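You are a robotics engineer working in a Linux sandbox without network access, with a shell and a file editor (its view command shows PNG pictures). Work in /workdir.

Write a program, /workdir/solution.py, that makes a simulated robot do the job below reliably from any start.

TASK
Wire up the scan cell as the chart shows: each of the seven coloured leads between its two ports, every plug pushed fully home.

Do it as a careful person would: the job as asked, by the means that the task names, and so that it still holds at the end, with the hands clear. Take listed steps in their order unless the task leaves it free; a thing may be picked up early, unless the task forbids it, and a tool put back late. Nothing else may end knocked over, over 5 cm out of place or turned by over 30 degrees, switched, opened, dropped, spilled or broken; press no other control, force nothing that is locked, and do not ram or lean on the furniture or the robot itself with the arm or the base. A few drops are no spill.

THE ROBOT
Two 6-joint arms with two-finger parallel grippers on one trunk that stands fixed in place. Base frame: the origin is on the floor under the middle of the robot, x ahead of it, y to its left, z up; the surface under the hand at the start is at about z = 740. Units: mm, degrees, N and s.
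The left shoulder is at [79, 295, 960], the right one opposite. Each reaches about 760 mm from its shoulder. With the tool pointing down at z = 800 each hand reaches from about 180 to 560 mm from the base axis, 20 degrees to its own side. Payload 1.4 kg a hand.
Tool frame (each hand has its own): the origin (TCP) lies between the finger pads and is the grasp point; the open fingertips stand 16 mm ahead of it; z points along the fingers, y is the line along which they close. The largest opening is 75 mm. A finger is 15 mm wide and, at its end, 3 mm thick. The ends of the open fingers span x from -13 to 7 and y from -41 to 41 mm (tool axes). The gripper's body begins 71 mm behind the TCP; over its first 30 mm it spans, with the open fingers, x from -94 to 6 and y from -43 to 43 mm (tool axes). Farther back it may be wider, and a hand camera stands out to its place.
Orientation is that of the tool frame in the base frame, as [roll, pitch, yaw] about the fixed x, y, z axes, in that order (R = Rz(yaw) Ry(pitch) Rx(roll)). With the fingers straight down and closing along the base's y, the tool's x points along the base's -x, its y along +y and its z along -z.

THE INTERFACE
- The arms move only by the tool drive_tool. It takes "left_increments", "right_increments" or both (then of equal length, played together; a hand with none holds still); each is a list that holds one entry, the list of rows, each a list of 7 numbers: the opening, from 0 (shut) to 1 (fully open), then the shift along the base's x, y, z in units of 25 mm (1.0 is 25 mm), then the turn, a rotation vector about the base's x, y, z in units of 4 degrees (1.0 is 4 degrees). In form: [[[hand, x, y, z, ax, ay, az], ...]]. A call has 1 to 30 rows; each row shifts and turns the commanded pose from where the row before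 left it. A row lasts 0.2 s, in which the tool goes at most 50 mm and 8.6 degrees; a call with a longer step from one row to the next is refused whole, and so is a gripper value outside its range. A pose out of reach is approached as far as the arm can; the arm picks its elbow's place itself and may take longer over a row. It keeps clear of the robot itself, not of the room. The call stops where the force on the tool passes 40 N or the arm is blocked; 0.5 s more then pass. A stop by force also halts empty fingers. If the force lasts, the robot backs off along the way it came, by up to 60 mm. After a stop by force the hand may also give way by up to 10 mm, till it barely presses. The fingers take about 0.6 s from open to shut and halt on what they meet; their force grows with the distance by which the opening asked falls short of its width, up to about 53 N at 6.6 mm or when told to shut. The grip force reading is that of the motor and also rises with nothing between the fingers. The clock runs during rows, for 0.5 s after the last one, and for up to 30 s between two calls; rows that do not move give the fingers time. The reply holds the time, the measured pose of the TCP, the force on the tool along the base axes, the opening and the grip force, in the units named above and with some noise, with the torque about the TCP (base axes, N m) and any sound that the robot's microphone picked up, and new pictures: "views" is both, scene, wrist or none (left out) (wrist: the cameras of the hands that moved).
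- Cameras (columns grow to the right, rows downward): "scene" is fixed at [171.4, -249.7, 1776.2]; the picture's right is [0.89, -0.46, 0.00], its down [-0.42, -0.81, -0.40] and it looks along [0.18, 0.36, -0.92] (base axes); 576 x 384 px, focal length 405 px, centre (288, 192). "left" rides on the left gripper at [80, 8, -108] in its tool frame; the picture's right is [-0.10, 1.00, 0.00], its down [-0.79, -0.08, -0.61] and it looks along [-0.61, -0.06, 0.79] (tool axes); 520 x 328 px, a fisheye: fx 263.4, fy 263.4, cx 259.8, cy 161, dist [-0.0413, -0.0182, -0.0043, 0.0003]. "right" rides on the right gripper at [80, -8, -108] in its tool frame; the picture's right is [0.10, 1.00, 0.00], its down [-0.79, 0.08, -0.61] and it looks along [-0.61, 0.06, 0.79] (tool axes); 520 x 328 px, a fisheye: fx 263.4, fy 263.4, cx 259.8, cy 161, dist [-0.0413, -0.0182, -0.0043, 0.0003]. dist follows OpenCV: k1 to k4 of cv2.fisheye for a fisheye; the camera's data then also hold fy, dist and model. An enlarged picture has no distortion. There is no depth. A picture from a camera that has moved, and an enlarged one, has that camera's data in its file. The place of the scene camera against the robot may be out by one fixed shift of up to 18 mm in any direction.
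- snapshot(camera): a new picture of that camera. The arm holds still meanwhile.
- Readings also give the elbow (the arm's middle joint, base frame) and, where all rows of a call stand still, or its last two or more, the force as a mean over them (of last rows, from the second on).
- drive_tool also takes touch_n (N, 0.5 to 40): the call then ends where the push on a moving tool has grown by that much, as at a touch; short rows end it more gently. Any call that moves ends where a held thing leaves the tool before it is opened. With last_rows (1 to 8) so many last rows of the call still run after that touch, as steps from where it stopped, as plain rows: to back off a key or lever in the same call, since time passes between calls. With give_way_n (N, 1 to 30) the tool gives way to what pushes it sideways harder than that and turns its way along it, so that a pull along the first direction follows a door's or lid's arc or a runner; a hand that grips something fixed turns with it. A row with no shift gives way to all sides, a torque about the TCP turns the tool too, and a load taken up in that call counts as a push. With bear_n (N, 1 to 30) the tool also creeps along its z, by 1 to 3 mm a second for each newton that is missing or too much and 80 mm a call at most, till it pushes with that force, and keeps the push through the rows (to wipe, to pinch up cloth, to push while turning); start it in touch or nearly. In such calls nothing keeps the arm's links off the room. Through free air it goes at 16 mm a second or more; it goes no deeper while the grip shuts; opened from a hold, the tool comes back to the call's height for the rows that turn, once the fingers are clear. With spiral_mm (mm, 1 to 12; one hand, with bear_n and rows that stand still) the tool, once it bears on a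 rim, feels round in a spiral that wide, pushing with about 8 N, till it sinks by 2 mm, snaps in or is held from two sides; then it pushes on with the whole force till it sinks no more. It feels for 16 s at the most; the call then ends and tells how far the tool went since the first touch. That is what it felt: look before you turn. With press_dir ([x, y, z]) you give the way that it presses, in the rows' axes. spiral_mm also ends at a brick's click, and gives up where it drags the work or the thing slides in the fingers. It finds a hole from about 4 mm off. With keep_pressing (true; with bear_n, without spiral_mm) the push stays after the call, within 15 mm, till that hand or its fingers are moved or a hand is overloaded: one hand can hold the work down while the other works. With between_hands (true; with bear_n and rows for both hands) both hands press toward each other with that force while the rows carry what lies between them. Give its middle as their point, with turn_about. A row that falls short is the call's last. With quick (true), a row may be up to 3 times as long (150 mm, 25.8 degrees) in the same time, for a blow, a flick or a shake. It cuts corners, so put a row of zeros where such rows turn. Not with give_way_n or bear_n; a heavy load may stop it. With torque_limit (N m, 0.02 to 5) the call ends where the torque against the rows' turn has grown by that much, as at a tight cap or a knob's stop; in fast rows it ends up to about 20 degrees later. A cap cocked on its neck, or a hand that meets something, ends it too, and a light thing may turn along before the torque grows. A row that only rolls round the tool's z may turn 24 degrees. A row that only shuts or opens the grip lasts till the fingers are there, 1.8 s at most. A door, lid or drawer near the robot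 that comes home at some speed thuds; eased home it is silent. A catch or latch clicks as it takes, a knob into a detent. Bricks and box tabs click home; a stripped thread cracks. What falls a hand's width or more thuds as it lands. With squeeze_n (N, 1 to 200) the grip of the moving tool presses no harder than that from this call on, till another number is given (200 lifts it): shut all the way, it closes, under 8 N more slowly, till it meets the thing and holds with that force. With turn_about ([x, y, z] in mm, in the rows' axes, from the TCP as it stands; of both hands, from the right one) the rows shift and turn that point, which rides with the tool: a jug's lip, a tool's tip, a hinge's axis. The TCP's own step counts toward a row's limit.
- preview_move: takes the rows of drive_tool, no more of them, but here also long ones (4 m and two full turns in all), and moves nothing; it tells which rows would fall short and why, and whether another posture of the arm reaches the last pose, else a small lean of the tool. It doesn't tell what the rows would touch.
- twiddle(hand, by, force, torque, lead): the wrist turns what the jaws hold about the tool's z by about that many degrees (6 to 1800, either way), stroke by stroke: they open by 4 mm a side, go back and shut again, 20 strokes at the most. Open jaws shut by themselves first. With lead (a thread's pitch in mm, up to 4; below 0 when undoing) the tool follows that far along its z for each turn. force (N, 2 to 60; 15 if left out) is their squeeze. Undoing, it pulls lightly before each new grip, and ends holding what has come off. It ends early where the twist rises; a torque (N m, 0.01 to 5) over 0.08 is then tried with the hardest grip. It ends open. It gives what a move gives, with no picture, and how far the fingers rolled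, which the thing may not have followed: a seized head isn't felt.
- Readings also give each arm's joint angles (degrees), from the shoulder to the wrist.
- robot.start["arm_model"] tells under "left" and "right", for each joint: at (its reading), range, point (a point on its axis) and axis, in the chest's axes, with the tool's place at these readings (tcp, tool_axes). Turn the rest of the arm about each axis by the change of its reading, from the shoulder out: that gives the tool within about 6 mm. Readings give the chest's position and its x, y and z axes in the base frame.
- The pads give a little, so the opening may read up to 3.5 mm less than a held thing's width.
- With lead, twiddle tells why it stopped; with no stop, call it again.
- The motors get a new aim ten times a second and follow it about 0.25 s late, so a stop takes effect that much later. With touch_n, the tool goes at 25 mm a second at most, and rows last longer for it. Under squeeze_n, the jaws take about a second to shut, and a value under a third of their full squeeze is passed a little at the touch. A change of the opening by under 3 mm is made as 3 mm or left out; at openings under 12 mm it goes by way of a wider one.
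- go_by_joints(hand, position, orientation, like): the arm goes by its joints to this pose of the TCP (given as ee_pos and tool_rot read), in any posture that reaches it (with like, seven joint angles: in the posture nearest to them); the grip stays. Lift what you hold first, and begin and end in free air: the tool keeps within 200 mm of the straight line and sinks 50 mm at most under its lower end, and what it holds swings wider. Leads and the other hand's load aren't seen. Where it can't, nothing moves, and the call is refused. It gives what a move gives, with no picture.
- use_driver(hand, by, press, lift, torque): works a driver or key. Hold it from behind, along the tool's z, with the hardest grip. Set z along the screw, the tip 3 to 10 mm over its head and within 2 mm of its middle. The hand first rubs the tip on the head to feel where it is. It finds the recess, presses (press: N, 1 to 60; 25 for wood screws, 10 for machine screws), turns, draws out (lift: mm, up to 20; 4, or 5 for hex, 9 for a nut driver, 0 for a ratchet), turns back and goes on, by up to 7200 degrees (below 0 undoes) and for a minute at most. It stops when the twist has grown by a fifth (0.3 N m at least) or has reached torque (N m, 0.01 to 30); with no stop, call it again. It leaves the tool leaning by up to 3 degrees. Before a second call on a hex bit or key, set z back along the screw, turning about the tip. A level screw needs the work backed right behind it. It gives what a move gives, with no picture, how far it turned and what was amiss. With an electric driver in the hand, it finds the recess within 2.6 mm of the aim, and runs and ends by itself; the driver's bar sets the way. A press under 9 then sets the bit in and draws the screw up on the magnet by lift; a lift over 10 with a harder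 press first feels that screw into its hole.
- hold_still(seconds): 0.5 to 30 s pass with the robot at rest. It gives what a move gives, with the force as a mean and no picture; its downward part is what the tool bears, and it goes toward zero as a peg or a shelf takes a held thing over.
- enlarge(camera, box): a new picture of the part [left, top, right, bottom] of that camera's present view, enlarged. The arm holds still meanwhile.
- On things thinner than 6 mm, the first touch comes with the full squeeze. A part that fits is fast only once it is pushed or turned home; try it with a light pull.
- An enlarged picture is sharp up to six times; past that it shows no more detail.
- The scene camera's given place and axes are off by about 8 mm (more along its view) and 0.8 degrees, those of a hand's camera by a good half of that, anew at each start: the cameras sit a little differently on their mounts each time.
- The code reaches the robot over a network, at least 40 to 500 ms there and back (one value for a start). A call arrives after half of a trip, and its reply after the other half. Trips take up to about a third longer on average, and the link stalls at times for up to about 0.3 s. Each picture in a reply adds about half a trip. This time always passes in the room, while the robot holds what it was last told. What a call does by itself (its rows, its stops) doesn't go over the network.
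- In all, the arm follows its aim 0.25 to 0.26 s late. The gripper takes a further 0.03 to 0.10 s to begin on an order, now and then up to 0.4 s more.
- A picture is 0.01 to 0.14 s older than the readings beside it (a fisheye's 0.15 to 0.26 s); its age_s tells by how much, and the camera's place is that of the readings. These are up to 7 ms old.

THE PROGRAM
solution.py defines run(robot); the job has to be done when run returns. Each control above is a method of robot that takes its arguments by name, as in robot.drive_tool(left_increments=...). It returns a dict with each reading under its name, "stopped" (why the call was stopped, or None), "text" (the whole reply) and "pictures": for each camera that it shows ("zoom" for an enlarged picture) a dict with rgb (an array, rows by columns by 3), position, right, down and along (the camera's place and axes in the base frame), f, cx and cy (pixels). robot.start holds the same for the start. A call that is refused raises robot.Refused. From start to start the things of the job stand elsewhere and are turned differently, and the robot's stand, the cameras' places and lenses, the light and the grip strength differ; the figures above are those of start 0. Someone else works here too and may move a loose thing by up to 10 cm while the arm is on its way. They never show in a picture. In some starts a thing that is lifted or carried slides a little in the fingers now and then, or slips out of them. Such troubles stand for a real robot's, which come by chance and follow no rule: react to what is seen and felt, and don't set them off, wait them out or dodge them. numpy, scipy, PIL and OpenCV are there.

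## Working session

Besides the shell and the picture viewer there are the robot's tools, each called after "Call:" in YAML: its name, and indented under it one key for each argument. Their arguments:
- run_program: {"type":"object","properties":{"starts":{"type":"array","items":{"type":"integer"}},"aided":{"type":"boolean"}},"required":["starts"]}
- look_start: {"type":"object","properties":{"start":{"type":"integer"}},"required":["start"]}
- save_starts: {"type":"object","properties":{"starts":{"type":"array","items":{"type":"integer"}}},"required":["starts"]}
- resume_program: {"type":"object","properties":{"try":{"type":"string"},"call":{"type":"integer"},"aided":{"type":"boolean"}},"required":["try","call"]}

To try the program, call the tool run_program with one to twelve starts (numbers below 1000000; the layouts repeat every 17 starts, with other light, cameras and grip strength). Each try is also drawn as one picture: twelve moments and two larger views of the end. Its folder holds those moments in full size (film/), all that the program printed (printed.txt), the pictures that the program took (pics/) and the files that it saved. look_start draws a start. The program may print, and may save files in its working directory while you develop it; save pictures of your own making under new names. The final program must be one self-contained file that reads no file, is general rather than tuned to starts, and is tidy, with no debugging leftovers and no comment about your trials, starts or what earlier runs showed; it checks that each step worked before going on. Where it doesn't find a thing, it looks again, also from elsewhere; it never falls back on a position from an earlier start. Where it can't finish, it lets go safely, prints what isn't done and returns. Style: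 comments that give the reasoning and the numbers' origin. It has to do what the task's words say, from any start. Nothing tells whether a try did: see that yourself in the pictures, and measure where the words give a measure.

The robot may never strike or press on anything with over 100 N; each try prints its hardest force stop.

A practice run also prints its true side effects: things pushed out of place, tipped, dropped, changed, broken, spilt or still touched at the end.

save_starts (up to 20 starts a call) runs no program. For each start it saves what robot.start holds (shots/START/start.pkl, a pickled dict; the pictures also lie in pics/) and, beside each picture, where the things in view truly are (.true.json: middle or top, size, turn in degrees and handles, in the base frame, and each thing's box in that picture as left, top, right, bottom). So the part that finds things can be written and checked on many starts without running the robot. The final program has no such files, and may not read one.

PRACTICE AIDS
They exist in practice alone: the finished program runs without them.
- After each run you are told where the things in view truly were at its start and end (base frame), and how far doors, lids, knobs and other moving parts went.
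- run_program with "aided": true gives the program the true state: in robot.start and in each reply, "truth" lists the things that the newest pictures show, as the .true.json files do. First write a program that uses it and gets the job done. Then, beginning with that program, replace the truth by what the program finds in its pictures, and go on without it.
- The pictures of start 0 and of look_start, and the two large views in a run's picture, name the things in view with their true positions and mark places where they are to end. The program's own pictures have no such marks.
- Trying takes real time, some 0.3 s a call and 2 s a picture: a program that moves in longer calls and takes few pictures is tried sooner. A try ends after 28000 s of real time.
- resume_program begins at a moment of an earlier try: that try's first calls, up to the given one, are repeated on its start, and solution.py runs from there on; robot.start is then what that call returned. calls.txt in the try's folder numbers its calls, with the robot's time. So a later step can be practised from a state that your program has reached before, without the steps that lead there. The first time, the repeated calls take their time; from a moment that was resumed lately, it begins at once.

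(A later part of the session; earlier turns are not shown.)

```bash
cd /workdir && cat src/45_table.py src/48_plan.py
```

```text
# ---------------------------------------------------------------- the table

class Table:
    """What is known of the leads."""

    def __init__(self):
        self.seated = set()   # ports whose plug is home
        self.loose = []       # the other plugs as last seen, except the one in work
        self.views = []       # pictures since anything was last moved

    def open_ports(self, colour):
        return [port for port in LEADS[colour].ports if port not in self.seated]

    def others(self, plug):
        return [other for other in self.loose if other is not plug]

    def other_end(self, plug):
        """Where a plug's cable enters its other plug, if that is known."""
        ends = [*(home_pose(port) for port in self.seated if PORT_COLOUR[port] == plug.colour),
                *(other.pose for other in self.others(plug) if other.colour == plug.colour),
                plug.pose]
        return apply(ends[0], (-BODY[0] - BOOT, 0, 0))

    def sight(self, arm, view, *plugs):
        """Take a bearing on the devices, past the plugs that stand in front of them."""
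        found = arm.sight_row(view.without([*map(home_pose, self.seated), *plugs]))
        view.camera = arm.camera()
        return found

    def survey(self, arms):
        """Look at the whole table from both sides."""
        for arm in arms:
            for inner, outer in ((-190, 30), (-30, 150)):
                left, right = sorted((260 + inner * arm.sign, 260 + outer * arm.sign))
                view = arm.look((left, 0, right, 180))
                self.sight(arm, view)
                self.views.append(view)
        self.seated = {port for port in self.seated
                       if shows(self.views, PORT_COLOUR[port], home_pose(port)) > 0.4}
        self.loose = [plug for colour in LEADS for plug in self.find_loose(colour)]

    def in_port(self, port):
        """The plug that hangs in a port, however deep. Its score is low if there is none."""
        return fit_plug(self.views, PORT_COLOUR[port],
                        [home_pose(port) @ shift(-out) @ turn(x=angle)
                         for out in (0, 5, 10) for angle in (0, 40, 90, -40)], variances(4, 1, 1, 15, 5, 5))

    def find_loose(self, colour):
        """The plugs of a colour that are not home."""
        plugs = [self.in_port(port) for port in self.open_ports(colour)
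                 if shows(self.views, colour, home_pose(port)) > 0.4]
        plugs = [plug for plug in plugs if plug.score > 0.6]
        for _ in self.open_ports(colour)[len(plugs):]:
            plug = find_plug(self.views_without(colour, plugs), colour)
            if plug.score > 0.33:
                plugs.append(plug)
        return plugs

    def views_without(self, colour, plugs):
        """The views, with those of the seated and these plugs hidden that have the colour."""
        poses = [*(home_pose(port) for port in LEADS[colour].ports if port in self.seated),
                 *(plug.pose for plug in plugs if plug.colour == colour)]
        return [view.without(poses) for view in self.views]

    def foreign(self, own, points):
        """From 0 to 1, whether any lead but one is at each point."""
        return np.max([occupied(self.views, colour, points) for colour in LEADS if colour != own], 0)

    def clearance(self, points):
        """The least distance from these points to the devices and the plugs in them."""
        # Fins, posts and the lamp's tower stand on the rear of the housings, up to 135 mm.
        gaps = [box_distance(points, (0, -470, 0), (100, 365, DEVICE_HEIGHT)),
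                box_distance(points, (30, -470, 0), (100, 365, 135))]
        return min(*gaps, plug_distance(points, map(home_pose, self.seated)))


def box_distance(points, low, high):
    """The least distance from any of the points to a box; below zero inside it."""
    out = np.maximum(low - points, points - high)
    return (norm(np.maximum(out, 0), axis=1) + np.minimum(out.max(1), 0)).min()


def plug_distance(points, poses):
    """The least distance from any of the points to plugs at these poses, up to 20 mm."""
    gaps = [20]
    for T in poses:
        local = apply(inv(T), points)
        if np.abs(local).max(1).min() < 45:
            gaps += [box_distance(local, -BODY, BODY), box_distance(local, (-26, -4, -3), (26, 4, 3))]
    return min(gaps)


# ----------------------------------------------------------------- planning

LEAN = 32    # the arms reach the ports only with the fingers leaning this far ahead
NOSE_UP = 1.5   # a plug jams in its port if it points down at all, and the push tips it down
SPREAD = 46  # the opening that pushes a plug's neighbours out of the fingers' way
SLACK = 320  # farthest that a lead's ends may be apart: it is 430 mm long and bends at both


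class Hold(NamedTuple):
    tool: np.ndarray   # where the fingers shut
    opening: float     # until then
    sidestep: float    # how far aside they first come down, to push off a cable that hangs above
    landing: float     # how far ahead they come down, to sweep a cable off
    entry: float       # their opening as they land; if narrower, they then push neighbours apart
    crowding: float    # from 10 on, a device or another plug is in their way
    clutter: float     # from 2 on, a cable is

    def trouble(self):
        return self.crowding + self.clutter


def grasp(plug, lean=LEAN, reverse=0):
    """The tool's pose for taking a plug: the fingertips 3.5 mm under its axis, and so far
    back on the body that the fingers stay 5 mm short of the device when it is home."""
    tip = apply(plug @ turn(z=reverse), (-7.5, 0, 0)) - (0, 0, 3.5)
    # Follow the plug's slope, as far as the camera stays clear of the table.
    lean = min(lean + np.degrees(np.arcsin((plug @ turn(z=reverse))[2, 0])), LEAN + 2)
    return hand_pose((*tip[:2], max(tip[2], 3)), heading(plug) + reverse, lean)


def can_insert(arm, port):
    return arm.reaches(shift(2) @ grasp(home_pose(port), LEAN + NOSE_UP))


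def can_take(arm, tool):
    return arm.reaches(tool, shift(z=65) @ tool)


def plugging_arms(arms, plug, port):
    """The arms that can take a plug from where it lies straight to its port."""
    return [arm for arm in arms if can_insert(arm, port) and can_take(arm, grasp(plug.pose))]


def covering(port, places):
    """From 0 to 1, how badly a plug in the port would be in the fingers' way at these places.
    Its cable runs straight back for 60 mm and then bends toward the lead's other port."""
    side = np.sign(sum(PORT_Y[p] - PORT_Y[port] for p in LEADS[PORT_COLOUR[port]].ports))
    back = np.arange(0, 160, 5)
    cable = np.c_[-back, PORT_Y[port] + side * np.maximum(back - 60, 0) ** 2 / 260]
    gaps = norm(places[..., None, :2] - cable, axis=-1) - np.where(back < 40, BODY[1], 2)
    return np.max(ramp(gaps, 28, 18) * ramp(back, 190, 90), -1)


def enclosing(colour, places):
    """From 0 to 1, whether a wired lead would lie over or round plugs at these places. It
    forms a V of two halves that are 240 mm long with their plugs."""
    low, high = sorted(PORT_Y[port] for port in LEADS[colour].ports)
    half = (high - low) / 2
    tip = -np.sqrt(240 ** 2 - half ** 2)
    width = np.interp(places[..., 0], (tip - 30, tip, -80), (-35, 15, half))
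    return ramp(np.abs(places[..., 1] - low - half) - width, 32, 8)


def burial(colour, plug):
    """A cost for wiring one lead while a plug of another still lies on the table."""
    place = plug.pose[:3, 3]
    # A plug with a long way to go would take along the cable that lies round it.
    way = max(abs(PORT_Y[port] - place[1]) for port in LEADS[plug.colour].ports)
    cost = (enclosing(colour, place) * (1 + 7 * ramp(way, 200, 420))
            + 2 * sum(covering(port, place) for port in LEADS[colour].ports))
    # A keyed plug should be disturbed least, as it must not roll over. Any other is
    # easily laid aside if it is near an end of the row.
    if LEADS[plug.colour].connector.keyed:
        return 2 * cost + 0.1
    return cost * np.interp(abs(place[1] + 50), (250, 300), (1, 0.3))


def choose_order(table, setbacks):
    """The order of the leads that buries the fewest plugs."""
    found = Counter(plug.colour for plug in table.loose)
    pairs = {(first, later): sum(burial(first, plug) for plug in table.loose if plug.colour == later)
             for first, later in permutations(found, 2)}

    def cost(order):
        # Finish one lead at a time, so that they lie in layers and don't tangle. Put off
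        # one that keeps failing, or whose second plug is hidden.
        wanted = len(table.open_ports(order[0]))
        return (sum(pairs[pair] for pair in combinations(order, 2)) + 30 * wanted
                + 8 * max(0, setbacks[order[0]] - 3) + 10 * (wanted - found[order[0]]))

    return min(permutations(found), key=cost)


def choose_plug(table, arms, colour, whim):
    """The plug of a lead to take next, and its port. whim() is a random cost."""
    options = []
    for plug in (plug for plug in table.loose if plug.colour == colour):
        far_end, (_, y, z) = table.other_end(plug), plug.pose[:3, 3]
        # Rather take one that is free, lies on top and is seen well.
        ease = (0.3 * min(body_hold(table, plug, LEAN, 0).trouble(), 30)
                - 4 * ramp(z, 8, 14) + 8 * ramp(plug.score, 0.7, 0.4))
        for port in table.open_ports(colour):
            # The loop is stiff. Unless the plug goes sideways, away from its twin, it drags
            # that along under the port; and so it does when the cable runs out.
            outward = (PORT_Y[port] - y) * np.sign(apply(plug.pose, (-26, 0, 0))[1] - far_end[1])
            drag = ramp(outward, 90, -30) + ramp(norm(far_end - home_pose(port)[:3, 3]), 250, 420)
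            # Once one end is in, the other springs about if it has to be laid down on its way.
            relays = sum(not plugging_arms(arms, twin, last) for twin in table.others(plug)
                         for last in table.open_ports(colour) if twin.colour == colour and last != port)
            options.append((ease + 6 * drag + 12 * relays + whim(), plug, port))
    return min(options, key=lambda option: option[0])[1:]


def crowding(table, neighbours, tool, opening):
    """A cost for how near the hand comes to the devices and to loose plugs. It ends up to
    3 mm off its aim; loose plugs give way."""
    points = apply(tool, hand_surface(opening))
    loose = plug_distance(points, [other.pose for other in neighbours])
    return 40 * ramp(table.clearance(points), 7, 0) ** 2 + 20 * ramp(loose, 4, -1) ** 2


def body_hold(table, plug, lean, reverse):
    """The best way of getting the fingers round a plug's body."""
    tool, neighbours = grasp(plug.pose, lean, reverse), table.others(plug)
    frame = shift(*apply(tool, TIP) - (0, 0, 3)) @ turn(z=heading(plug.pose) + reverse)
    points = grid(range(-52, 49, 2), range(-44, 45, 2), (2, 5, 8, 11, *range(15, 34, 3)))
    x, y, z = points.T
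    points = apply(frame, points)[None]
    cables = np.maximum(table.foreign(plug.colour, points),
                        occupied(table.views, plug.colour, points) * (np.abs(y) > BODY[1] + 3))[0]

    def caught(ahead, aside, opening, heights):
        return 0.5 * cables[(np.abs(x - ahead - 3) < 12) & (np.abs(y - aside) < opening / 2 + 4)
                            & heights].sum()

    holds = []
    for opening, aside in ((32, 0), (26, 0), (22, 0), (28, 3), (28, -3)):
        # The fingertips have to pass over a cable that lies alongside.
        rise = 2.5 * (caught(-3, aside, opening, (abs(x) < 7) & (abs(y) > BODY[1]) & (z < 4)) > 1)
        goal = shift(*aside * frame[:2, 1], rise) @ tool
        near = (crowding(table, neighbours, goal, opening) + rise
                + 30 / (opening / 2 - abs(aside) - BODY[1]) ** 2 + 0.2 * (32 - opening))
        for landing in (0, 8, -8, 16, -16, 24, -24, 32):
            path = crowding(table, neighbours, shift(*landing * frame[:2, 0]) @ goal, opening)
            holds.append(Hold(goal, opening, 0, landing, opening,
                              near + abs(landing) * (0.1 + 0.05 * path),
                              caught(landing, aside, opening, z > 6)))
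        for sidestep in (-24, -16, 16, 24):
            path = crowding(table, neighbours, shift(*sidestep * frame[:2, 1], 15) @ goal, opening)
            holds.append(Hold(goal, opening, sidestep, 0, opening, near + path + 0.15 * abs(sidestep),
                              caught(0, aside + sidestep, opening, z > 19)
                              + caught(0, aside, opening, (z > 6) & (z < 19))))
    # Beside boot or nose there is room even where the body touches another one.
    nose = 20 if LEADS[plug.colour].connector.keyed else 14
    for landing, entry in zip((-24, 28), (nose, 14) if reverse else (14, nose)):
        path = crowding(table, neighbours, shift(*landing * frame[:2, 0]) @ tool, entry)
        wide = crowding(table, [], shift(*landing * frame[:2, 0]) @ tool, SPREAD)
        holds.append(Hold(tool, 26, 0, landing, entry,
                          8 + path + max(wide, crowding(table, [], tool, 26)),
                          caught(landing, 0, entry - 4, (z > 0) & (np.abs(x - 7.5) > BODY[0] + 2))))
    return min(holds, key=Hold.trouble)


def trace(table, plug):
    """Frames along a plug's cable, every 5 mm from its boot on, with x toward the plug."""
    frame = (flat(plug.pose) @ shift(z=plug.pose[2, 3])
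             @ turn(y=-np.degrees(np.arcsin(plug.pose[2, 0]))) @ shift(-BODY[0] - 7))
    bends = grid(0, range(-20, 21, 10), range(-30, 31, 3))
    ahead = grid(range(-20, -3, 4), (-1.5, 0, 1.5), 0)
    frames = []
    for _ in range(28):
        frames.append(frame)
        points = np.array([apply(frame @ turn(*bend), ahead) for bend in bends])
        # Where the pictures leave it open, a cable runs straight on and sinks to the table.
        scores = (occupied(table.views, plug.colour, points).mean(1)
                  - 0.1 * (norm(bends, axis=1) / 30) ** 2 - 0.02 * np.abs(points[:, 2, 2] - 2))
        frame = frame @ turn(*0.7 * bends[scores.argmax()]) @ shift(-5)
    return frames


def cable_holds(table, plug):
    """Ways of taking a plug by its cable. The nearer to the plug, the better it follows."""
    opening = 14
    points = grid(range(-12, 13, 2), range(-10, 11, 2), range(0, 31, 3))
    own = (np.abs(points[:, 1]) < 5) & (points[:, 2] < 20)
    holds = []
    for i, frame in enumerate(trace(table, plug)[2:]):
        x, y, z = frame[:3, 3]
        near = apply(flat(frame) @ shift(z=max(z - 3, 2)), points)[None]
        cable = occupied(table.views, plug.colour, near)[0]
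        caught = np.maximum(table.foreign(plug.colour, near)[0], cable * ~own).sum()
        unseen = 10 * ramp(cable[own & (points[:, 2] < 9)].sum(), 15, 5)
        for lean in (LEAN, 10, -10):
            tool = hand_pose((x, y, max(z - 5, 0.5) + 2 * (lean < 0)),
                             (heading(frame) + 90) % 180 - 90, lean)
            holds.append(Hold(tool, opening, 0, 0, opening,
                              crowding(table, table.others(plug), tool, opening),
                              0.5 * caught + unseen + 0.4 * i + 0.03 * abs(lean - 10)))
    return holds


def place_costs(table, plug, poses):
    """How bad it would be to leave a plug at each of these poses."""
    places = poses[:, :3, 3]
    around = grid(range(-24, 17, 4), range(-20, 21, 4), (-4.5, 3.5, 9.5, 19.5))
    points = around @ poses[:, :3, :3].transpose(0, 2, 1) + places[:, None]
    costs = table.foreign(plug.colour, points) @ np.where(around[:, 2] < 0, 0.4, 1.0)
    for other in table.others(plug):
        along, aside, _ = apply(inv(flat(other.pose)), places).T
        if other.colour == plug.colour:
            # Its twin follows lengthwise; and laid across that, it would spring back onto it.
            aside *= np.sign((inv(flat(other.pose)) @ plug.pose)[1, 3])
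            costs += 30 * ramp(aside, 50, 25) * ramp(aside, -140, -80)
        else:
            costs += 30 * ramp(np.hypot(along / 2, aside), 45, 25)
    for port in PORT_Y:
        costs += (30 if port in table.seated else 2) * covering(port, places)
    # Keep off the devices, the robot's platform and the table's ends, 585 mm from its middle.
    costs += 0.5 * np.maximum(np.abs(places[:, :2] - (-135, -50)) - (60, 510), 0).sum(1)
    if len(table.open_ports(plug.colour)) == 1:   # far back, the loop would be under strain
        costs += 0.08 * np.maximum(-100 - places[:, 0], 0)
    return costs + 0.5 * np.maximum(norm(places - table.other_end(plug), axis=1) - SLACK + 20, 0)


def staging_place(table, arms, arm, plug, held, port):
    """Where an arm is to lay a plug down, so that one that reaches the port can take it."""
    takers = [other for other in arms if can_insert(other, port)]
    poses = np.array([shift(*spot) for spot in
                      grid(range(-190, -69, 20), range(-480, 380, 10), BODY[2])])
    ys = poses[:, 1, 3]
    # The arms reach 170 mm past the robot's middle at most: skip the rest unchecked.
    poses = poses[(arm.sign * (arm.middle() - ys) < 170)
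                  & np.any([other.sign * (arm.middle() - ys) < 130 for other in takers], 0)]
    costs = (place_costs(table, plug, poses) + 0.02 * np.abs(poses[:, 1, 3] - PORT_Y[port])
             + 0.08 * norm((poses - plug.pose)[:, :2, 3], axis=1))
    poses = poses[np.argsort(costs)]
    for place in poses[:80]:
        # Once let go, the cable may turn the plug and draw it back a little.
        if can_take(arm, place @ inv(held)) and any(
                can_take(other, grasp(place @ shift(y=-15 * other.sign) @ turn(z=25 * other.sign)))
                for other in takers):
            return place
    # The wrist can't turn it all the way at once: turn it as far as it goes.
    for yaw in np.sign(heading(plug.pose)) * np.arange(20, abs(heading(plug.pose)) - 20, 20):
        for place in poses[:8] @ turn(z=yaw):
            if can_take(arm, place @ inv(held)):
                return place
    return None


def refuge(table, arm, plug, earlier):
    """Where an arm can lay a plug, so that the leads that come earlier won't bury it."""
    spots = grid(range(-170, -69, 20), range(-560, 480, 10), BODY[2])
    spots = spots[np.abs(spots[:, 1] - plug.pose[1, 3]) < 190]
    # It swings about the bend of its lead. It has to leave room for its twin to follow.
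    bend = apply(flat(plug.pose), (-240, 0, 0))
    yaws = np.clip(np.degrees(np.arctan2(*(spots - bend).T[1::-1])), -25, 25)
    poses = np.array([shift(*spot) @ turn(z=yaw) for spot, yaw in zip(spots, yaws)])
    twin = np.sign(table.other_end(plug) - apply(plug.pose, (-26, 0, 0))) * (0, 50, 0)
    costs = (place_costs(table, plug, poses) + 0.03 * norm(spots - plug.pose[:3, 3], axis=1)
             + 0.1 * np.abs(norm(spots - bend, axis=1) - 240)
             + 30 * sum(enclosing(colour, spots + way) for colour in earlier for way in (0, twin)))
    return next((poses[i] for i in np.argsort(costs)
                 if costs[i] < 14 and can_take(arm, shift(15) @ grasp(poses[i]))), None)


def way_out(table, arm, plug, tool, whim):
    """The shift by which a hand that has a plug, or its cable, brings it into the open."""
    ways = grid(range(-120, 121, 15), range(-120, 121, 15), 0)
    ways = ways[np.abs(norm(ways, axis=1) - 85) < 50]
    poses = np.array([shift(*way[:2], BODY[2]) @ flat(plug.pose) for way in ways])
    # By more than a stub of its cable, a plug can only be pulled.
    stub = (apply(tool, TIP) - plug.pose[:3, 3]) * (1, 1, 0)
    costs = (place_costs(table, plug, poses) + 0.04 * np.abs(norm(ways, axis=1) - 60)
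             + 60 * ramp(norm(stub), 40, 100) * (1 - unit(ways) @ unit(stub))
             + [whim() for _ in ways])
    for way in ways[np.argsort(costs)][:60]:
        end = shift(*way) @ tool
        if arm.reaches(end) and table.clearance(apply(end, hand_surface(16))) > 3:
            return way
    return None


def carry_path(start, goal, far_end):
    """Poses by which a plug goes from start to goal. For a long way it rises as high as the
    cable allows: that draws the loop out from among the other leads, instead of sweeping
    them along. It comes down behind the goal, so that the cable trails backward."""
    way = between(start, goal)
    scale = ramp(abs(way[1]), 40, 160)
    path = []
    for part, back, up in ((0, 0.5, 0.85), (0.5, 0.5, 0.85), (0.9, 0.7, 0.6), (1, 0.9, 0)):
        x, y, _ = start[:3, 3] + part * way[:3]
        spare = np.sqrt(max(SLACK ** 2 - (y - far_end[1]) ** 2, 0))
        x += scale * min(0, max(far_end[0] + 26 - back * spare, -200) - x)
        spare = np.sqrt(max(spare ** 2 - (far_end[0] + 26 - x) ** 2, 0))
        turned = moved(start, way * min(1, part + 0.5))
        path.append(pose(turned[:3, :3], (x, y, max(65, scale * spare * up / 0.85))))
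    return path + [goal]
```

```bash
cd /workdir && cat src/40_arm.py && cat dev/tail.py dev/b2.sh dev/ed.py
```

```text
# --------------------------------------------------------------------- arms

FIRM, GENTLE = 200, 10   # squeezes: no limit, and one that leaves a cable round


class Arm:
    """One arm with its camera, and a Kalman filter for the errors of its readings."""

    JOINTS = [0, 1, 3, 4, 5, 6]   # the third of the seven readings is a dummy
    # Parts of the filter's state, and how far off each may be at first.
    STAND, ZERO, SAG, HAND, MOUNT, PLAY = (slice(i, i + 6) for i in range(0, 36, 6))
    DOUBT = np.array([30, 100, 3, 0.2, 0.2, 1.5,        # the cell against the robot
                      2, 2, 2, 2, 2, 2,                 # the joints' zeros
                      0.1, 1, 1, 1, 1, 0.5,             # their sag under the hand's weight
                      2, 2, 2, 0.3, 0.3, 0.3,           # the fingers against the wrist
                      4, 4, 4, 0.5, 0.5, 0.5,           # the camera against the fingers
                      0.2, 0.15, 0.15, 0.3, 0.3, 0.3])  # the joints' play
    # N m per radian, from pushing on a device. The wrist is very soft.
    STIFFNESS = np.array([350, 400, 300, 12, 12, 10])
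    # The row is first sought straight ahead, at the far end of the arms' reach.
    BASE = shift(-560, 0, -740)

    def __init__(self, robot, side):
        self.robot, self.side = robot, side
        self.sign = 1 if side == "left" else -1
        self.model = {key: np.array(value, float)
                      for key, value in robot.start["arm_model"][side].items()}
        self.chest = pose(np.transpose(robot.start["chest axes"]), robot.start["chest position"])
        # Keep off the joints' ends, and off the stretched elbow, where fine moves go astray.
        self.limits = self.model["range"][self.JOINTS] + (4, -4)
        self.limits[2, 0] = 42
        self.state, self.spread = np.zeros(36), np.diag(self.DOUBT ** 2)
        self.angles = np.array(robot.start[side + "_joint angles"])[self.JOINTS]
        self.snaps = self.pops = 0
        self.note(robot.start)
        self.nominal_mount = inv(self.read) @ self.given_camera(robot.start["pictures"][side])
        # aim is where the readings are to go; command adds the strain of a push to it.
        self.aim = self.command = self.read
        self.opening, self.squeeze, self.push = FULL_OPENING, FIRM, 0.0

    @staticmethod
    def given_camera(picture):
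        axes = np.c_[picture["right"], picture["down"], picture["along"]]
        return pose(Rotation.from_matrix(axes).as_matrix(), picture["position"])

    def kinematics(self, angles):
        """The joints' points and axes and the tool's pose, in the base frame."""
        T, points, axes = self.chest, [], []
        for i, angle in zip(self.JOINTS, angles):
            point, axis = self.model["point"][i], self.model["axis"][i]
            points.append(apply(T, point))
            axes.append(T[:3, :3] @ axis)
            T = T @ hinge(point, axis, angle - self.model["at"][i])
        tool = T @ pose(self.model["tool_axes"].T, self.model["tcp"])
        return np.array(points), np.array(axes), tool

    def listen(self, reply):
        """A plug snaps as it goes home, and pops if it is torn out."""
        for line in reply["text"].splitlines():
            if line.startswith("heard"):
                self.snaps += line.count("snap")
                self.pops += line.count("pop")

    def note(self, reply):
        """Take in a reply's readings."""
        def get(name):
            return np.array(reply[f"{self.side}_{name}"], float)

        self.read = pose(Rotation.from_euler("xyz", get("tool_rot"), degrees=True).as_matrix(),
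                         get("ee_pos"))
        self.width, self.force = float(get("gripper_width")), get("contact_force")
        self.listen(reply)
        angles = get("joint angles")[self.JOINTS]
        # What was known of the joints' play fades as they move.
        travel = np.abs(angles - self.angles)
        kept = np.ones(36)
        kept[self.PLAY] = np.exp(-0.02 - (travel + travel.mean()) / 10)
        self.state = self.state * kept
        self.spread = (self.spread * np.outer(kept, kept)
                       + np.diag((1 - kept ** 2) * self.DOUBT ** 2))
        self.angles = angles
        self.points, self.axes, _ = self.kinematics(angles)

    def bent(self, T, angles):
        """What becomes of the tool's pose T when the joints turn on by these angles."""
        for i in reversed(range(6)):
            T = hinge(self.points[i], self.axes[i], angles[i]) @ T
        return T

    def joint_errors(self, state, points, axes, tool):
        lever = np.cross(apply(tool, (0, 0, -110)) - points, (0, 0, -1))   # of the hand's weight
        load = np.sum(axes * lever, 1) / (300, 300, 300, 100, 100, 100)
        return state[self.ZERO] + state[self.SAG] * load + state[self.PLAY]

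    def tool(self, state=None):
        """Where the tool truly is."""
        state = self.state if state is None else state
        T = self.bent(self.read, self.joint_errors(state, self.points, self.axes, self.read))
        return twist(state[self.STAND]) @ self.BASE @ T @ twist(state[self.HAND])

    def tip(self):
        return apply(self.tool(), TIP)

    def middle(self):
        """The y of the robot's middle."""
        return self.state[self.STAND][1]

    def mount(self, state=None):
        return self.nominal_mount @ twist((self.state if state is None else state)[self.MOUNT])

    def camera(self, state=None):
        return self.tool(state) @ self.mount(state)

    def solve(self, goal):
        """The reading with which the tool is at goal, or as near as it gets, and whether
        it gets there."""
        goal = (inv(twist(self.state[self.STAND]) @ self.BASE) @ goal
                @ inv(twist(self.state[self.HAND])))
        # The arms stand on a platform that ends at x = 165, z = 850. Keep the camera and the
        # gripper 15 mm farther off it than where the robot refuses to go.
        camera = (goal @ self.nominal_mount)[:3, 3]
        cramped = max(0, 235 - goal[0, 3], np.interp(camera[2], (900, 940), (205, 165)) - camera[0])
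        goal = shift(cramped) @ goal
        angles = np.array([0.0, 40, 90, 20, 90, 0])   # elbow up, hand down
        for _ in range(20):
            points, axes, tool = self.kinematics(angles)
            miss = between(tool, goal) * (1, 1, 1, 3, 3, 3)   # a degree counts as 3 mm
            if norm(miss) < 0.02:
                break
            slope = np.c_[np.radians(np.cross(axes, tool[:3, 3] - points)), 3 * axes]
            for _ in range(2):   # the second time without the joints that would pass their ends
                step = np.linalg.solve(slope @ slope.T + 0.02 * np.eye(6), slope @ miss)
                slope[np.clip(angles + step, *self.limits.T) == angles] = 0
            angles = np.clip(angles + step * min(1, 35 / np.abs(step).max()), *self.limits.T)
        errors = self.joint_errors(self.state, points, axes, tool)
        return self.kinematics(angles - errors)[2], norm(miss) + cramped < 1

    def reaches(self, *goals):
        return all(self.solve(goal)[1] for goal in goals)

    # ---- looking

    def look(self, box):
        """A picture, enlarged from box."""
        reply = self.robot.enlarge(camera=self.side, box=list(box))
        self.listen(reply)
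        picture = reply["pictures"]["zoom"]
        self.read = self.given_camera(picture) @ inv(self.nominal_mount)   # the arm creeps
        return View(picture, self.camera(), self.mount(), self.width)

    def learn(self, view, image, shape, camera, guesses, reach):
        """Correct the state by a fixed shape in a picture; camera(state) is the camera's
        pose in that shape's frame. Tells whether the shape was found."""
        expected = camera(self.state)
        slope = np.array([untwist(inv(expected) @ camera(self.state + step)) / 0.01
                          for step in 0.01 * np.eye(36)]).T
        prior = slope @ self.spread @ slope.T + variances(0.2, 0.2, 0.2, 0.05, 0.05, 0.05)

        def place(offset):
            return inv(expected @ twist(offset))

        draws = np.random.default_rng(0).multivariate_normal(np.zeros(6), prior, guesses)
        found = view.search(image, shape, [place(x) for x in [np.zeros(6), *draws]], reach, 2)
        fit = max((refine([(view, image, place, (6, 4, 3, 2, 2, 1.5))], shape, prior,
                          untwist(inv(T @ expected)))
                   for T in [inv(expected), *found[:1 + guesses // 20]]), key=lambda f: f.match)
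        if fit.match < 0.4 or fit.seen < 80:
            return False
        gain = self.spread @ slope.T @ inv(prior)
        self.state = self.state + gain @ fit.offset
        self.spread = self.spread - gain @ (prior - fit.spread) @ gain.T
        self.spread = (self.spread + self.spread.T) / 2
        view.camera = self.camera()
        return True

    def sight_row(self, view, guesses=0, reach=25):
        """Take a bearing on the devices. In red, both blue and black ones are dark."""
        return self.learn(view, view.tone[..., 0].copy(), row_shape, self.camera, guesses, reach)

    def sight_fingers(self):
        """Find out how the camera sits, from the fully open fingers."""
        view = self.look((150, 100, 370, 220))
        view.free[3:-3, 3:-3] = 1
        return self.learn(view, view.tone.mean(2), open_fingers_shape, self.mount, 40, 60)

    # ---- moving

    def send(self, stages, step, rest):
        """Go through stages of aim and push, by up to step mm a row, and then rest for some
        rows. Tells whether nothing stopped the arm."""
        rows = []
        for aim, push in stages:
            way = between(self.aim, aim)
            count = int(max(norm(way[:3]) / step, norm(way[3:]) / 7)
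                        + abs(push - self.push) / 6) + 1
            for part in np.arange(1, count + 1) / count:
                command = self.strained(moved(self.aim, way * part),
                                        self.push + (push - self.push) * part)
                rows.append(between(self.command, command) / (25, 25, 25, 4, 4, 4))
                self.command = command
            self.aim, self.push = aim, push
        rows = [[self.opening / FULL_OPENING, *map(float, row)]
                for row in rows + [np.zeros(6)] * rest]
        for first in range(0, len(rows), 30):
            reply = self.robot.drive_tool(**{self.side + "_increments": [rows[first:first + 30]]},
                                          squeeze_n=self.squeeze)
            self.note(reply)
            if reply["stopped"]:
                self.aim = self.command = self.read   # as the robot has it now
                self.push = 0.0
                return False
        return True

    def strained(self, aim, push):
        """The command with which the tool stays at aim while it pushes straight at the
        devices: each joint is sent on by as much as it will give way. Just commanding a
        place beyond would tilt the hand by 14 degrees at 25 N and jam the plug."""
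        levers = np.cross(apply(aim, TIP) - self.points, (0.001, 0, 0))
        return self.bent(aim, np.degrees(push * np.sum(self.axes * levers, 1) / self.STIFFNESS))

    def move(self, *goals, step=40, rest=0):
        """Take the tool through these poses. The way is reckoned from where it is, not from
        where it was sent: friction leaves it some millimetres off its command."""
        reading, within_reach = self.solve(self.tool())
        self.aim = self.command = reading if within_reach else self.read
        return self.send([(self.solve(goal)[0], 0.0) for goal in goals], step, rest)

    def run_up(self, goal, point):
        """Poses that lead to goal, with a point of the tool on a straight line along x.
        After a small correction the joints stick or jump, and the tool ends 2 mm off. On
        this way each joint turns by more than its play and then slows down, always alike,
        so that the tool comes back to within 0.5 mm."""
        point = apply(goal, point)
        hinges = apply(self.BASE, self.points) + self.state[:3]
        slope = np.radians(np.cross(self.axes, point - hinges)).T
        back = np.array([-8, 0, 2])
        wrist = max(((-3, 2.5, 2), (-3, -2.5, -2)), key=lambda turns: abs(
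            np.linalg.solve(slope[:, :3], back - slope[:, 3:] @ turns)[0]))
        away = np.r_[back, wrist @ self.axes[3:]]
        return [shift(*point) @ twist(part * away) @ shift(*-point) @ goal
                for part in (1, 1, 0.6, 0.3, 0.15, 0.07, 0)]

    def grip(self, opening, squeeze=FIRM):
        self.opening, self.squeeze = opening, squeeze
        self.send([], 1, 2)

# ======== dev tail
import pickle as _pk, time as _time, traceback as _tb
cv2.setNumThreads(1)
_F=open('out.txt','w'); _N=[0]
def log(*a):
    with np.printoptions(precision=1,suppress=True,linewidth=200,floatmode='fixed'):
        _F.write('%d '%_N[0]+' '.join('%.2f'%x if isinstance(x,(float,np.floating)) else str(x) for x in a)+'\n'); _F.flush()
_LF=open('log.pkl','wb')
def _small(r):
    r=dict(r); r['pictures']={k:{kk:vv for kk,vv in v.items() if kk!='rgb'} for k,v in (r.get('pictures') or {}).items()}; return r
class _Rec:
    def __init__(s,r): s._r=r; s.start=r.start; s.Refused=r.Refused; _pk.dump(('start',{},_small(r.start)),_LF)
    def __getattr__(s,n):
        def f(**kw):
            r=getattr(s._r,n)(**kw); _N[0]+=1; _pk.dump((n,kw,_small(r)),_LF); _LF.flush()
            ex=[l for l in r['text'].split('\n') if not l.startswith(('left_','right_','left j','right j','chest','time_s','taken','stops so far')) and 'times; it' not in l]
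            if ex: log('   !',' | '.join(ex)[:230])
            return r
        return f
_refine=refine; _FITS=[]
def refine(*a):
    f=_refine(*a); _FITS.append(f); return f
_learn=Arm.learn
def _l(self,view,image,shape,*a):
    t0=self.tool(); m0=self.mount(); _FITS.clear(); ok=_learn(self,view,image,shape,*a); f=max(_FITS,key=lambda f:f.match)
    if shape is row_shape: log('     row',self.side,ok,f.match,f.seen,'tip moved',self.tip()-apply(t0,TIP),untwist(self.tool()@inv(t0))[3:])
    else: log('   fingers',self.side,ok,f.match,f.seen,self.state[self.MOUNT])
    _pk.dump(('cal',view.n,dict(side=self.side,camera=view.camera,mount=self.mount(),width=self.width,ok=ok,row=shape is row_shape,angles=self.angles,read=self.read,tool=self.tool(),state=self.state,fit=tuple(f))),_LF)
    return ok
Arm.learn=_l
_look=Arm.look
def _lk(self,box):
    v=_look(self,box); v.n=_N[0]
    _pk.dump(('look',_N[0],dict(side=self.side,camera=v.camera,mount=self.mount(),width=self.width)),_LF); return v
Arm.look=_lk
_fp=fit_held
def fit_held(view,colour,expected,roll):
    p=_fp(view,colour,expected,roll)
    _pk.dump(('plug',view.n,dict(colour=colour,guesses=[expected],T=p.pose@roll,match=p.score,camera=view.camera,aloft=True)),_LF)
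    return p
def _wrap(cls,name,after):
    old=getattr(cls,name)
    def new(self,*a,**k):
        r=old(self,*a,**k); after(self,r,*a,**k); return r
    setattr(cls,name,new)
def _sv(j,r,arms,*a):
    log('SURVEY',len(j.seated),' '.join('%s(%.0f,%.0f,%.0f;%.0f)'%(p.colour[:3],*p.pose[:2,3],heading(p.pose),10*p.score) for p in j.loose))
    _pk.dump(('note',_N[0],dict(seated=set(j.seated),loose=[tuple(p) for p in j.loose],views=[v.n for v in j.views],states=[(a.state,a.spread) for a in arms])),_LF)
_wrap(Table,'survey',_sv)
_wrap(Job,'inspect',lambda j,r,arm,plug,*a: r and _pk.dump(('plug',j.table.views[-1].n,dict(colour=r.colour,guesses=[plug.pose],T=r.pose,match=r.score,camera=j.table.views[-1].camera)),_LF))
_wrap(Job,'pick',lambda j,r,arm,*a: log('   pick',r,arm.width))
_JOB=[]
_wrap(Job,'__init__',lambda j,r,*a: _JOB.append(j))
_wrap(Arm,'send',lambda a,r,*x: _pk.dump(('note',_N[0],dict(side=a.side,tool=a.tool(),held=_JOB[0].held)),_LF))
_run=run
def run(robot):
    try: _run(_Rec(robot))
    except Exception: log(_tb.format_exc()); print('CRASH')
    log('cpu',_time.process_time())
#!/bin/bash
# shortest log: b2.sh RUN [first step] [last step]
python3 - "$@" <<'P'
import re,sys
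k=-1; out=''; a=int(sys.argv[2]) if len(sys.argv)>2 else 0; b=int(sys.argv[3]) if len(sys.argv)>3 else 999
for l in open('/workdir/runs/%s/out.txt'%sys.argv[1]):
    w=l.split()
    if len(w)<2: continue
    if w[1]=='SURVEY':
        k+=1
        if a<=k<=b: out+='\n%d@%s s%s+%d'%(k,w[0],w[2],len(w)-3)
        continue
    if not a<=k<=b or w[1] in('row','plug','fingers','leg','fix','entry','depth','dry','pushed','gentle','captive','order','verify') or w[1]=='snag' and float(w[3])<.05: continue
    if w[1] in('held','inspect') and float(w[2])>.5 and (w[1]!='held' or max(abs(float(x)) for x in re.findall(r'-?\d+\.\d+',l))<5) or w[1:3]==['pick','True'] and 14.5<float(w[3])<15.2 or w[1]=='hold' and float(w[4])<3: continue
    t=' '.join(w[1:])
    if w[1]=='!':
        t=' '.join(re.findall(r'pop|thud|force on|blocked|out of reach|left the|no longer|\d+ N',t)) if re.search('snap|pop|thud|force|blocked|reach',t) else t
        if not t: continue
        t='!'+t
    if w[1]=='SEATED': t='OK'
    if w[1]=='DIRECT': t='D '+w[2][0]
    if w[1] in('CHOSE','CLEAR'):
        v=[float(x) for x in re.findall(r'-?\d+\.\d+',t)]; t='%s%s %.0f,%.0f,%.0f %s'%('CLEAR '*(w[1]=='CLEAR'),w[2][:3],v[0],v[1],v[5],''.join(x[:1] for x in re.findall(r'[A-Z]+',t)[1:]))
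    else: t=re.sub(r'(\d\d|[\[ -]\d)\.\d\b',r'\1',t).replace('[ ','[')
    out+=' | '+t[:100]
print(out)
P
def sub(f,a,b):
    f='/workdir/'+f; s=open(f).read(); assert s.count(a)==1,(f,a,s.count(a)); open(f,'w').write(s.replace(a,b))
def span(f,a,b,new):
    f='/workdir/'+f; s=open(f).read(); assert s.count(a)==1,(f,a,s.count(a)); i=s.index(a); j=s.index(b,i); open(f,'w').write(s[:i]+new+s[j:])
```

```bash
cd /workdir && cat src/30_view.py
```

```text
# ----------------------------------------------------------------- pictures

class Fit(NamedTuple):
    offset: np.ndarray   # the twist from the expected pose
    spread: np.ndarray   # its covariance
    match: float         # share of the shape's visible edge points that the picture has
    seen: int            # number of visible edge points


class Layer(NamedTuple):
    """Images of one lead."""
    sharp: np.ndarray    # it is darker than its surroundings, with true edges
    even: np.ndarray     # the same, alike in light and shade, but with edges 0.17 mm inward
    mask: np.ndarray     # 1 on it and 0 elsewhere


class Plug(NamedTuple):
    colour: str
    pose: np.ndarray
    score: float         # from 0 to 1: how well its outline and its colour match


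def sample(image, pixels):
    """The image at an array of pixels with two leading axes."""
    if not pixels.size:
        return np.zeros(pixels.shape[:2])
    return cv2.remap(image, pixels.astype(np.float32), None, cv2.INTER_LINEAR,
                     borderMode=cv2.BORDER_REPLICATE)


def blur(image, width):
    return cv2.GaussianBlur(image, (0, 0), width)


def variances(*deviations):
    return np.diag(np.square(deviations))


def ramp(value, zero, one):
    return np.clip((value - zero) / (one - zero), 0, 1)


class View:
    """A picture from a hand camera. Its attribute camera is the camera's pose."""

    def __init__(self, picture, camera, mount, opening):
        self.camera = camera
        self.focal = picture["f"]
        self.centre = np.array([picture["cx"], picture["cy"]]) - 0.5
        # The lightest quarter of any picture is white table or grey housing.
        rgb = blur(np.float32(picture["rgb"]), 0.8)
        least = rgb.min(2)
        white = np.median(rgb[least >= np.percentile(least, 75)], 0) + 1
        self.rgb = rgb * (white.mean() / white)
        self.chroma = self.rgb @ np.complex64(np.exp(2j * np.pi * np.arange(3) / 3))
        self.grey = self.rgb.mean(2)
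        self.saturation = np.abs(self.chroma) / (3 * self.grey + 15)
        # The square root evens out the grain between light and shade.
        self.tone = np.sqrt(self.rgb + 4) / 4
        self.free = np.pad(np.ones(np.subtract(self.grey.shape, 6), np.uint8), 3)
        self.layers = {}
        for hull in hand_hulls(opening):
            self.hide(apply(camera @ inv(mount), hull))

    def project(self, points):
        """Pixels of points in the camera's frame."""
        return points[..., :2] / np.maximum(points[..., 2:], 1) * self.focal + self.centre

    def pixels(self, points):
        """Pixels of points in the cell frame."""
        return self.project(apply(inv(self.camera), points))

    def hide(self, points):
        """Leave the convex hull of these points out of all further fits."""
        hull = cv2.convexHull(np.round(self.pixels(points)).astype(np.int32))
        cv2.fillConvexPoly(self.free, hull, 0)

    def without(self, poses):
        """A copy in which the plugs at these poses are hidden."""
        view = copy(self)
        view.free = self.free.copy()
        for T in poses:
            view.hide(apply(T, PLUG_HULL))
        return view

    def layer(self, colour):
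        if colour not in self.layers:
            self.layers[colour] = (self.black_layer() if LEADS[colour].hue is None
                                   else self.hue_layer(LEADS[colour]))
        return self.layers[colour]

    def hue_layer(self, lead):
        # Each pixel is taken as a mix of grey and the two nearest of the leads' hues. So
        # shadows and all the other leads count as nothing.
        gaps = np.radians([(other.hue - lead.hue) % 360 for other in LEADS.values()
                           if other.hue not in (None, lead.hue)])
        turned = self.chroma * np.complex64(np.exp(-1j * np.radians(lead.hue)))
        slant = np.float32(np.where(turned.imag > 0, np.tan(gaps.min()), np.tan(gaps.max())))
        amount = np.maximum(turned.real - turned.imag / slant, 0)
        return Layer(-amount / (8 * np.sqrt(cv2.blur(self.grey, (21, 21)) + 4)),
                     -amount / (5 * self.grey + 25) / lead.saturation,
                     ramp(self.saturation / lead.saturation, 0.35, 0.85)
                     * ramp(amount / (np.abs(self.chroma) + 0.1), 0.4, 0.6))

    def black_layer(self):
        # The hand's shadow is as dark as a black plug in the light, but wider than two
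        # plugs side by side. Against its surroundings black has a third of the light.
        value = self.rgb.max(2)
        size = int(40 * self.focal * abs(self.camera[2, 2] / self.camera[2, 3])) // 2 * 2 + 1
        ground = cv2.morphologyEx(blur(value, 1.5), cv2.MORPH_CLOSE, np.ones((size, size)))
        return Layer(np.sqrt(value + 4) / 4, value / 150,
                     ramp(value / (ground + 1), 0.5, 0.3) * ramp(self.saturation, 0.18, 0.1))

    def cover(self, colour, points):
        """How surely each point shows the colour, from 0 to 1; NaN where it is hidden."""
        pixels = self.pixels(points)
        return np.where(sample(self.free, pixels), sample(self.layer(colour).mask, pixels), np.nan)

    def draw(self, shape, T):
        """The visible edge points of a shape at the pose T in the camera's frame: their
        places, pixels, normals toward the bright side, and whether that side is known."""
        table = shape(inv(T)[:3, 3])
        points = apply(T, table[:, :3])
        pixels = self.project(points)
        keep = (sample(self.free, pixels[None])[0] > 0) & (points[:, 2] > 20)
        table, points, pixels = table[keep], points[keep], pixels[keep]
        along, bright = (self.project(points + 0.1 * table[:, i:i + 3] @ T[:3, :3].T) - pixels
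                         for i in (3, 6))
        normals = unit(along)[:, ::-1] * (-1, 1)
        normals[np.sum(normals * bright, 1) < 0] *= -1
        return table[:, :3], pixels, normals, table[:, 6:].any(1)

    def search(self, image, shape, guesses, reach, coarse):
        """Slide each guessed pose over the picture by up to reach pixels, in steps of
        coarse, to where the edge directions agree most. Gives the poses, best first."""
        drawings = [(T, *self.draw(shape, T)) for T in guesses]
        drawings = [drawing for drawing in drawings if len(drawing[1]) >= 20]
        if not drawings:
            return []
        covered = np.vstack([drawing[2] for drawing in drawings])
        low = np.maximum(covered.min(0) - reach - 3 * coarse, 0).astype(int)
        high = (covered.max(0) + reach + 3 * coarse).astype(int)
        small = cv2.resize(image[low[1]:high[1], low[0]:high[0]], None, fx=1 / coarse,
                           fy=1 / coarse, interpolation=cv2.INTER_AREA)
        dy, dx = np.gradient(blur(small, 0.7))
        slope = np.hypot(dx, dy) + 1e-6
        way, strength = (dx + 1j * dy) / slope, slope / (slope + 0.04)
        steps = int(reach / coarse)
        size = [fft.next_fast_len(max(n, steps) + steps + 1) for n in small.shape]
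        # Squaring a direction makes it the same as its opposite.
        spectra = fft.fft2([strength * way, strength * way ** 2], size)
        found = []
        for T, places, pixels, normals, signed in drawings:
            u, v = np.round((pixels - low + 0.5) / coarse - 0.5).astype(int).T
            normal = normals @ (1, 1j)
            marks = np.zeros_like(spectra)
            np.add.at(marks, (1 - signed, v, u), np.where(signed, normal, normal ** 2))
            score = fft.ifft2(np.sum(spectra * fft.fft2(marks).conj(), 0)).real
            score = np.roll(score, (steps, steps), (0, 1))[:2 * steps + 1, :2 * steps + 1]
            best = np.unravel_index(score.argmax(), score.shape)
            depth = apply(T, places)[:, 2].mean()
            slide = (np.array(best[::-1]) - steps) * coarse / self.focal * depth
            found.append((score[best] / (len(places) + 20), shift(*slide) @ T))
        return [T for _, T in sorted(found, key=lambda item: -item[0])]

    def scale(self, T):
        """Pixels to the mm at a pose."""
        return self.focal / max((inv(self.camera) @ T)[2, 3], 60)

    def slide(self, image, guesses, reach):
        """The same as search for a plug, with poses in the cell frame and reach in mm."""
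        scale = self.scale(guesses[0])
        found = self.search(image, plug_shape, inv(self.camera) @ guesses, reach * scale,
                            int(0.7 * scale + 1))
        return [self.camera @ T for T in found]

    def raised(self, T, z):
        """The pose T, moved along its line of sight to the height z."""
        ray = (self.camera - T)[:3, 3]
        return shift(*ray * (z - T[2, 3]) / ray[2]) @ T


def nearest_edges(image, pixels, normals, signed, reach):
    """For each pixel, the way along its normal to the likeliest edge, and from 0 to 1
    how clear that edge is (the grain makes slopes of up to about 0.025)."""
    ways = np.arange(-np.ceil(reach) - 1.5, np.ceil(reach) + 2)
    lines = pixels[:, None] + normals[:, None] * ways[:, None]
    aside = 1.5 * (normals[:, ::-1] * (1, -1))[:, None]
    slope = np.diff(sum(sample(image, lines + k * aside) for k in (-1, 0, 1)) / 3)
    slope = np.where(signed[:, None], slope, np.abs(slope))
    before, here, after = slope[:, :-2], slope[:, 1:-1], slope[:, 2:]
    ways = ways[1:-2] + 0.5
    peak = np.maximum(here, 0) * (here >= before) * (here > after)
    best = np.argmax(peak / (peak + 0.05) * np.exp(-0.5 * (ways / reach) ** 2), 1)
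    before, here, after, peak = (a[np.arange(len(best)), best] for a in (before, here, after, peak))
    summit = 0.5 * (before - after) / np.minimum(before - 2 * here + after, -1e-9)
    return ways[best] + np.clip(summit, -0.5, 0.5), peak ** 2 / (peak ** 2 + 0.025 ** 2)


def refine(sights, shape, prior, offset):
    """Pull a shape onto the nearest edges in one or more pictures. A sight consists of a view,
    its image, place(offset), which gives the shape's pose in the camera's frame, and the reach
    in pixels for each round. prior is the covariance of offset about zero."""
    # A seventh unknown is how far the light bleeds into the dark: about half a pixel.
    firmness = inv(block_diag(prior, 0.5 ** 2))
    for stage in range(len(sights[0][3])):
        rows = []
        for view, image, place, reaches in sights:
            places, pixels, normals, signed = view.draw(shape, place(offset))
            varied = [view.project(apply(place(offset + step), places)) for step in 0.01 * np.eye(6)]
            rows.append(np.column_stack([
                np.sum((varied - pixels) * normals, 2).T / 0.01, signed,
                *nearest_edges(image, pixels, normals, signed, reaches[stage]),
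                np.full(len(places), reaches[stage])]))
        rows = np.vstack(rows)
        if len(rows) < 20:
            return Fit(offset, prior, 0.0, 0)
        slope, (gap, trust, reach) = rows[:, :7], rows[:, 7:].T
        step = np.zeros(7)
        for _ in range(5):
            # Far edges belong to something else. Neighbours share their errors, so
            # each counts as uncertain by the whole reach.
            miss = gap - slope @ step
            weight = trust / (1 + (miss / (0.4 * reach)) ** 2) ** 2 / reach ** 2
            spread = inv(slope.T * weight @ slope + firmness)
            step = spread @ (slope.T * weight @ gap - firmness[:, :6] @ offset)
        offset = offset + step[:6]
    match = np.mean(trust * (np.abs(gap - slope @ step) < 0.7 * reach))
    return Fit(offset, spread[:6, :6], match, len(rows))


def occupied(views, colour, points):
    """From 0 to 1, whether a lead is at each point: all cameras that see it show so."""
    return np.nan_to_num(np.fmin.reduce([view.cover(colour, points) for view in views]))


def shows(views, colour, T, points=PLUG_CORE):
    """From 0 to 1, whether a plug at this pose would have the colour."""
    cover = np.array([view.cover(colour, apply(T, points)[None]) for view in views])
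    return np.nansum(cover) / max(np.isfinite(cover).sum(), 1)


def fit_plug(views, colour, guesses, prior):
    """The plug that best matches the pictures near one of the guessed poses. prior is the
    covariance of its shift and turn from there."""
    plugs = [Plug(colour, np.eye(4), 0.0)]
    for guess in guesses:
        sights = [(view, view.layer(colour).sharp, lambda x, T=inv(view.camera) @ guess: T @ twist(x),
                   np.maximum(1.5, view.scale(guess) * np.array([3, 2, 1.4, 1, 0.6, 0.4])))
                  for view in views if shows([view], colour, guess) > 0]
        if sights:
            fit = refine(sights, plug_shape, prior, np.zeros(6))
            T = guess @ twist(fit.offset)
            # The body looks the same from both ends: only the cable tells them apart.
            score = (fit.match * min(1, fit.seen / 60) * min(1, shows(views, colour, T) + 0.2)
                     * (0.6 + 0.4 * ramp(shows(views, colour, T, PLUG_TAIL), 0.2, 0.7)))
            plugs.append(Plug(colour, T, score - 0.003 * fit.offset @ inv(prior) @ fit.offset))
    return max(plugs, key=lambda plug: plug.score)


def locate(views, view, colour, guesses, reach, height=8):
    """The plug that one of the views shows up to reach mm from a guessed pose, and likely
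    at about that height."""
    found = view.slide(view.layer(colour).sharp, guesses, reach)[:3]
    lying = fit_plug(views, colour, [flat(view.raised(T, BODY[2])) @ shift(z=BODY[2]) for T in found],
                     variances(5, 5, 0.5, 1, 1, 10))
    if lying.score > 0.8:
        return lying
    # It may rest on other leads, or its cable may have rolled it over.
    starts = [view.raised(T, z) @ turn(z=yaw) @ turn(y=pitch) for T in found for yaw in (0, 180)
              for z in (8, 12, 17, 23, 31) for pitch in (0, -18, 18)]
    starts.sort(key=lambda T: -shows(views, colour, T, np.vstack([PLUG_CORE, PLUG_TAIL])))
    tilted = fit_plug(views, colour, [T @ turn(x=roll) for T in starts[:4] for roll in (0, 45, 90, -45)],
                      variances(5, 5, 5, 20, 10, 10))
    doubt = 0.05 + 0.008 * abs(tilted.pose[2, 3] - height)   # the freer fit always matches better
    sunk = apply(tilted.pose, PLUG_CORNERS)[:, 2].min() < -4
    return tilted if tilted.score - doubt > lying.score and not sunk else lying


def fit_held(view, colour, expected, roll):
    """The plug between the fingers, which may have slid or tipped from the expected pose.
    roll is a further turn about its axis, which the result leaves out."""
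    layer = view.layer(colour)
    votes = np.float32(np.where(layer.mask > 0, 1, -1) * view.free)
    whole = copy(view)
    whole.free = np.ones_like(view.free)   # the fingers lie behind it

    def area(T):
        # Edges alone could mistake its rear face, which is lit differently, for all of it.
        hull = cv2.convexHull(np.round(view.pixels(apply(T @ roll, PLUG_CORNERS))).astype(np.int32))
        inside = cv2.fillConvexPoly(np.zeros_like(view.free), hull, 1)
        return cv2.mean(votes, inside)[0] * cv2.countNonZero(inside) / (300 * view.scale(expected) ** 2)

    def fitted(guess, prior):
        T = inv(view.camera) @ guess
        fit = refine([(whole, layer.even, lambda x: T @ twist(x) @ roll, (6, 4, 3, 2, 2, 2))],
                     lambda eye: plug_shape(eye, 0.35), prior, np.zeros(6))
        T = guess @ twist(fit.offset)
        return Plug(colour, T, np.sqrt(fit.match) * area(T))

    kept = fitted(expected, variances(1.2, 1, 1, 1.5, 1.5, 1.5))
    slides = sorted(grid(range(-12, 13, 3), 0, range(-4, 5)), key=norm)
    guesses = [max((kept.pose @ shift(*way) @ turn(y=pitch) for way in slides),
                   key=lambda T: area(T) - 3e-4 * np.sum((T - expected)[:3, 3] ** 2))
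               for pitch in range(-20, 21, 4)]
    slid = max((fitted(T, variances(8, 2, 4, 1.5, 4, 1.5)) for T in sorted(guesses, key=area)[-3:]),
               key=lambda plug: plug.score)
    # Where it was gripped is known better than one picture can tell.
    return slid if slid.score > 1.12 * kept.score else kept


def find_plug(views, colour):
    """The likeliest plug of a colour, anywhere on the table."""
    xs, ys = range(-360, -2), range(-640, 580)
    plane = grid(xs, ys, BODY[2]).reshape(len(xs), len(ys), 3)
    best = Plug(colour, np.eye(4), 0.0)
    for view in views:
        # A body is 16 mm wide; a cable has 4, and two side by side have 8. Gaps of a cable's
        # width count half, as one may lie across the body.
        mask = np.uint8(view.cover(colour, plane) > 0.5)
        closed = cv2.morphologyEx(mask, cv2.MORPH_CLOSE, np.ones((7, 7)))
        depth = sum(cv2.distanceTransform(m, cv2.DIST_L2, 5) for m in (mask, closed)) / 2
        depth[cv2.dilate(depth, np.ones((41, 41))) > 21] = 0   # a device or the floor
        points, depth = plane[depth > 4.8], depth[depth > 4.8]
        for _ in range(4):
            if best.score > 0.75 or not depth.any():
                break
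            middle = points[depth.argmax()]
            depth *= norm(points - middle, axis=1) > 16
            guesses = [shift(*middle) @ turn(z=yaw) for yaw in range(0, 360, 15)]
            best = max(best, locate(views, view, colour, guesses, 16), key=lambda plug: plug.score)
    return best
```

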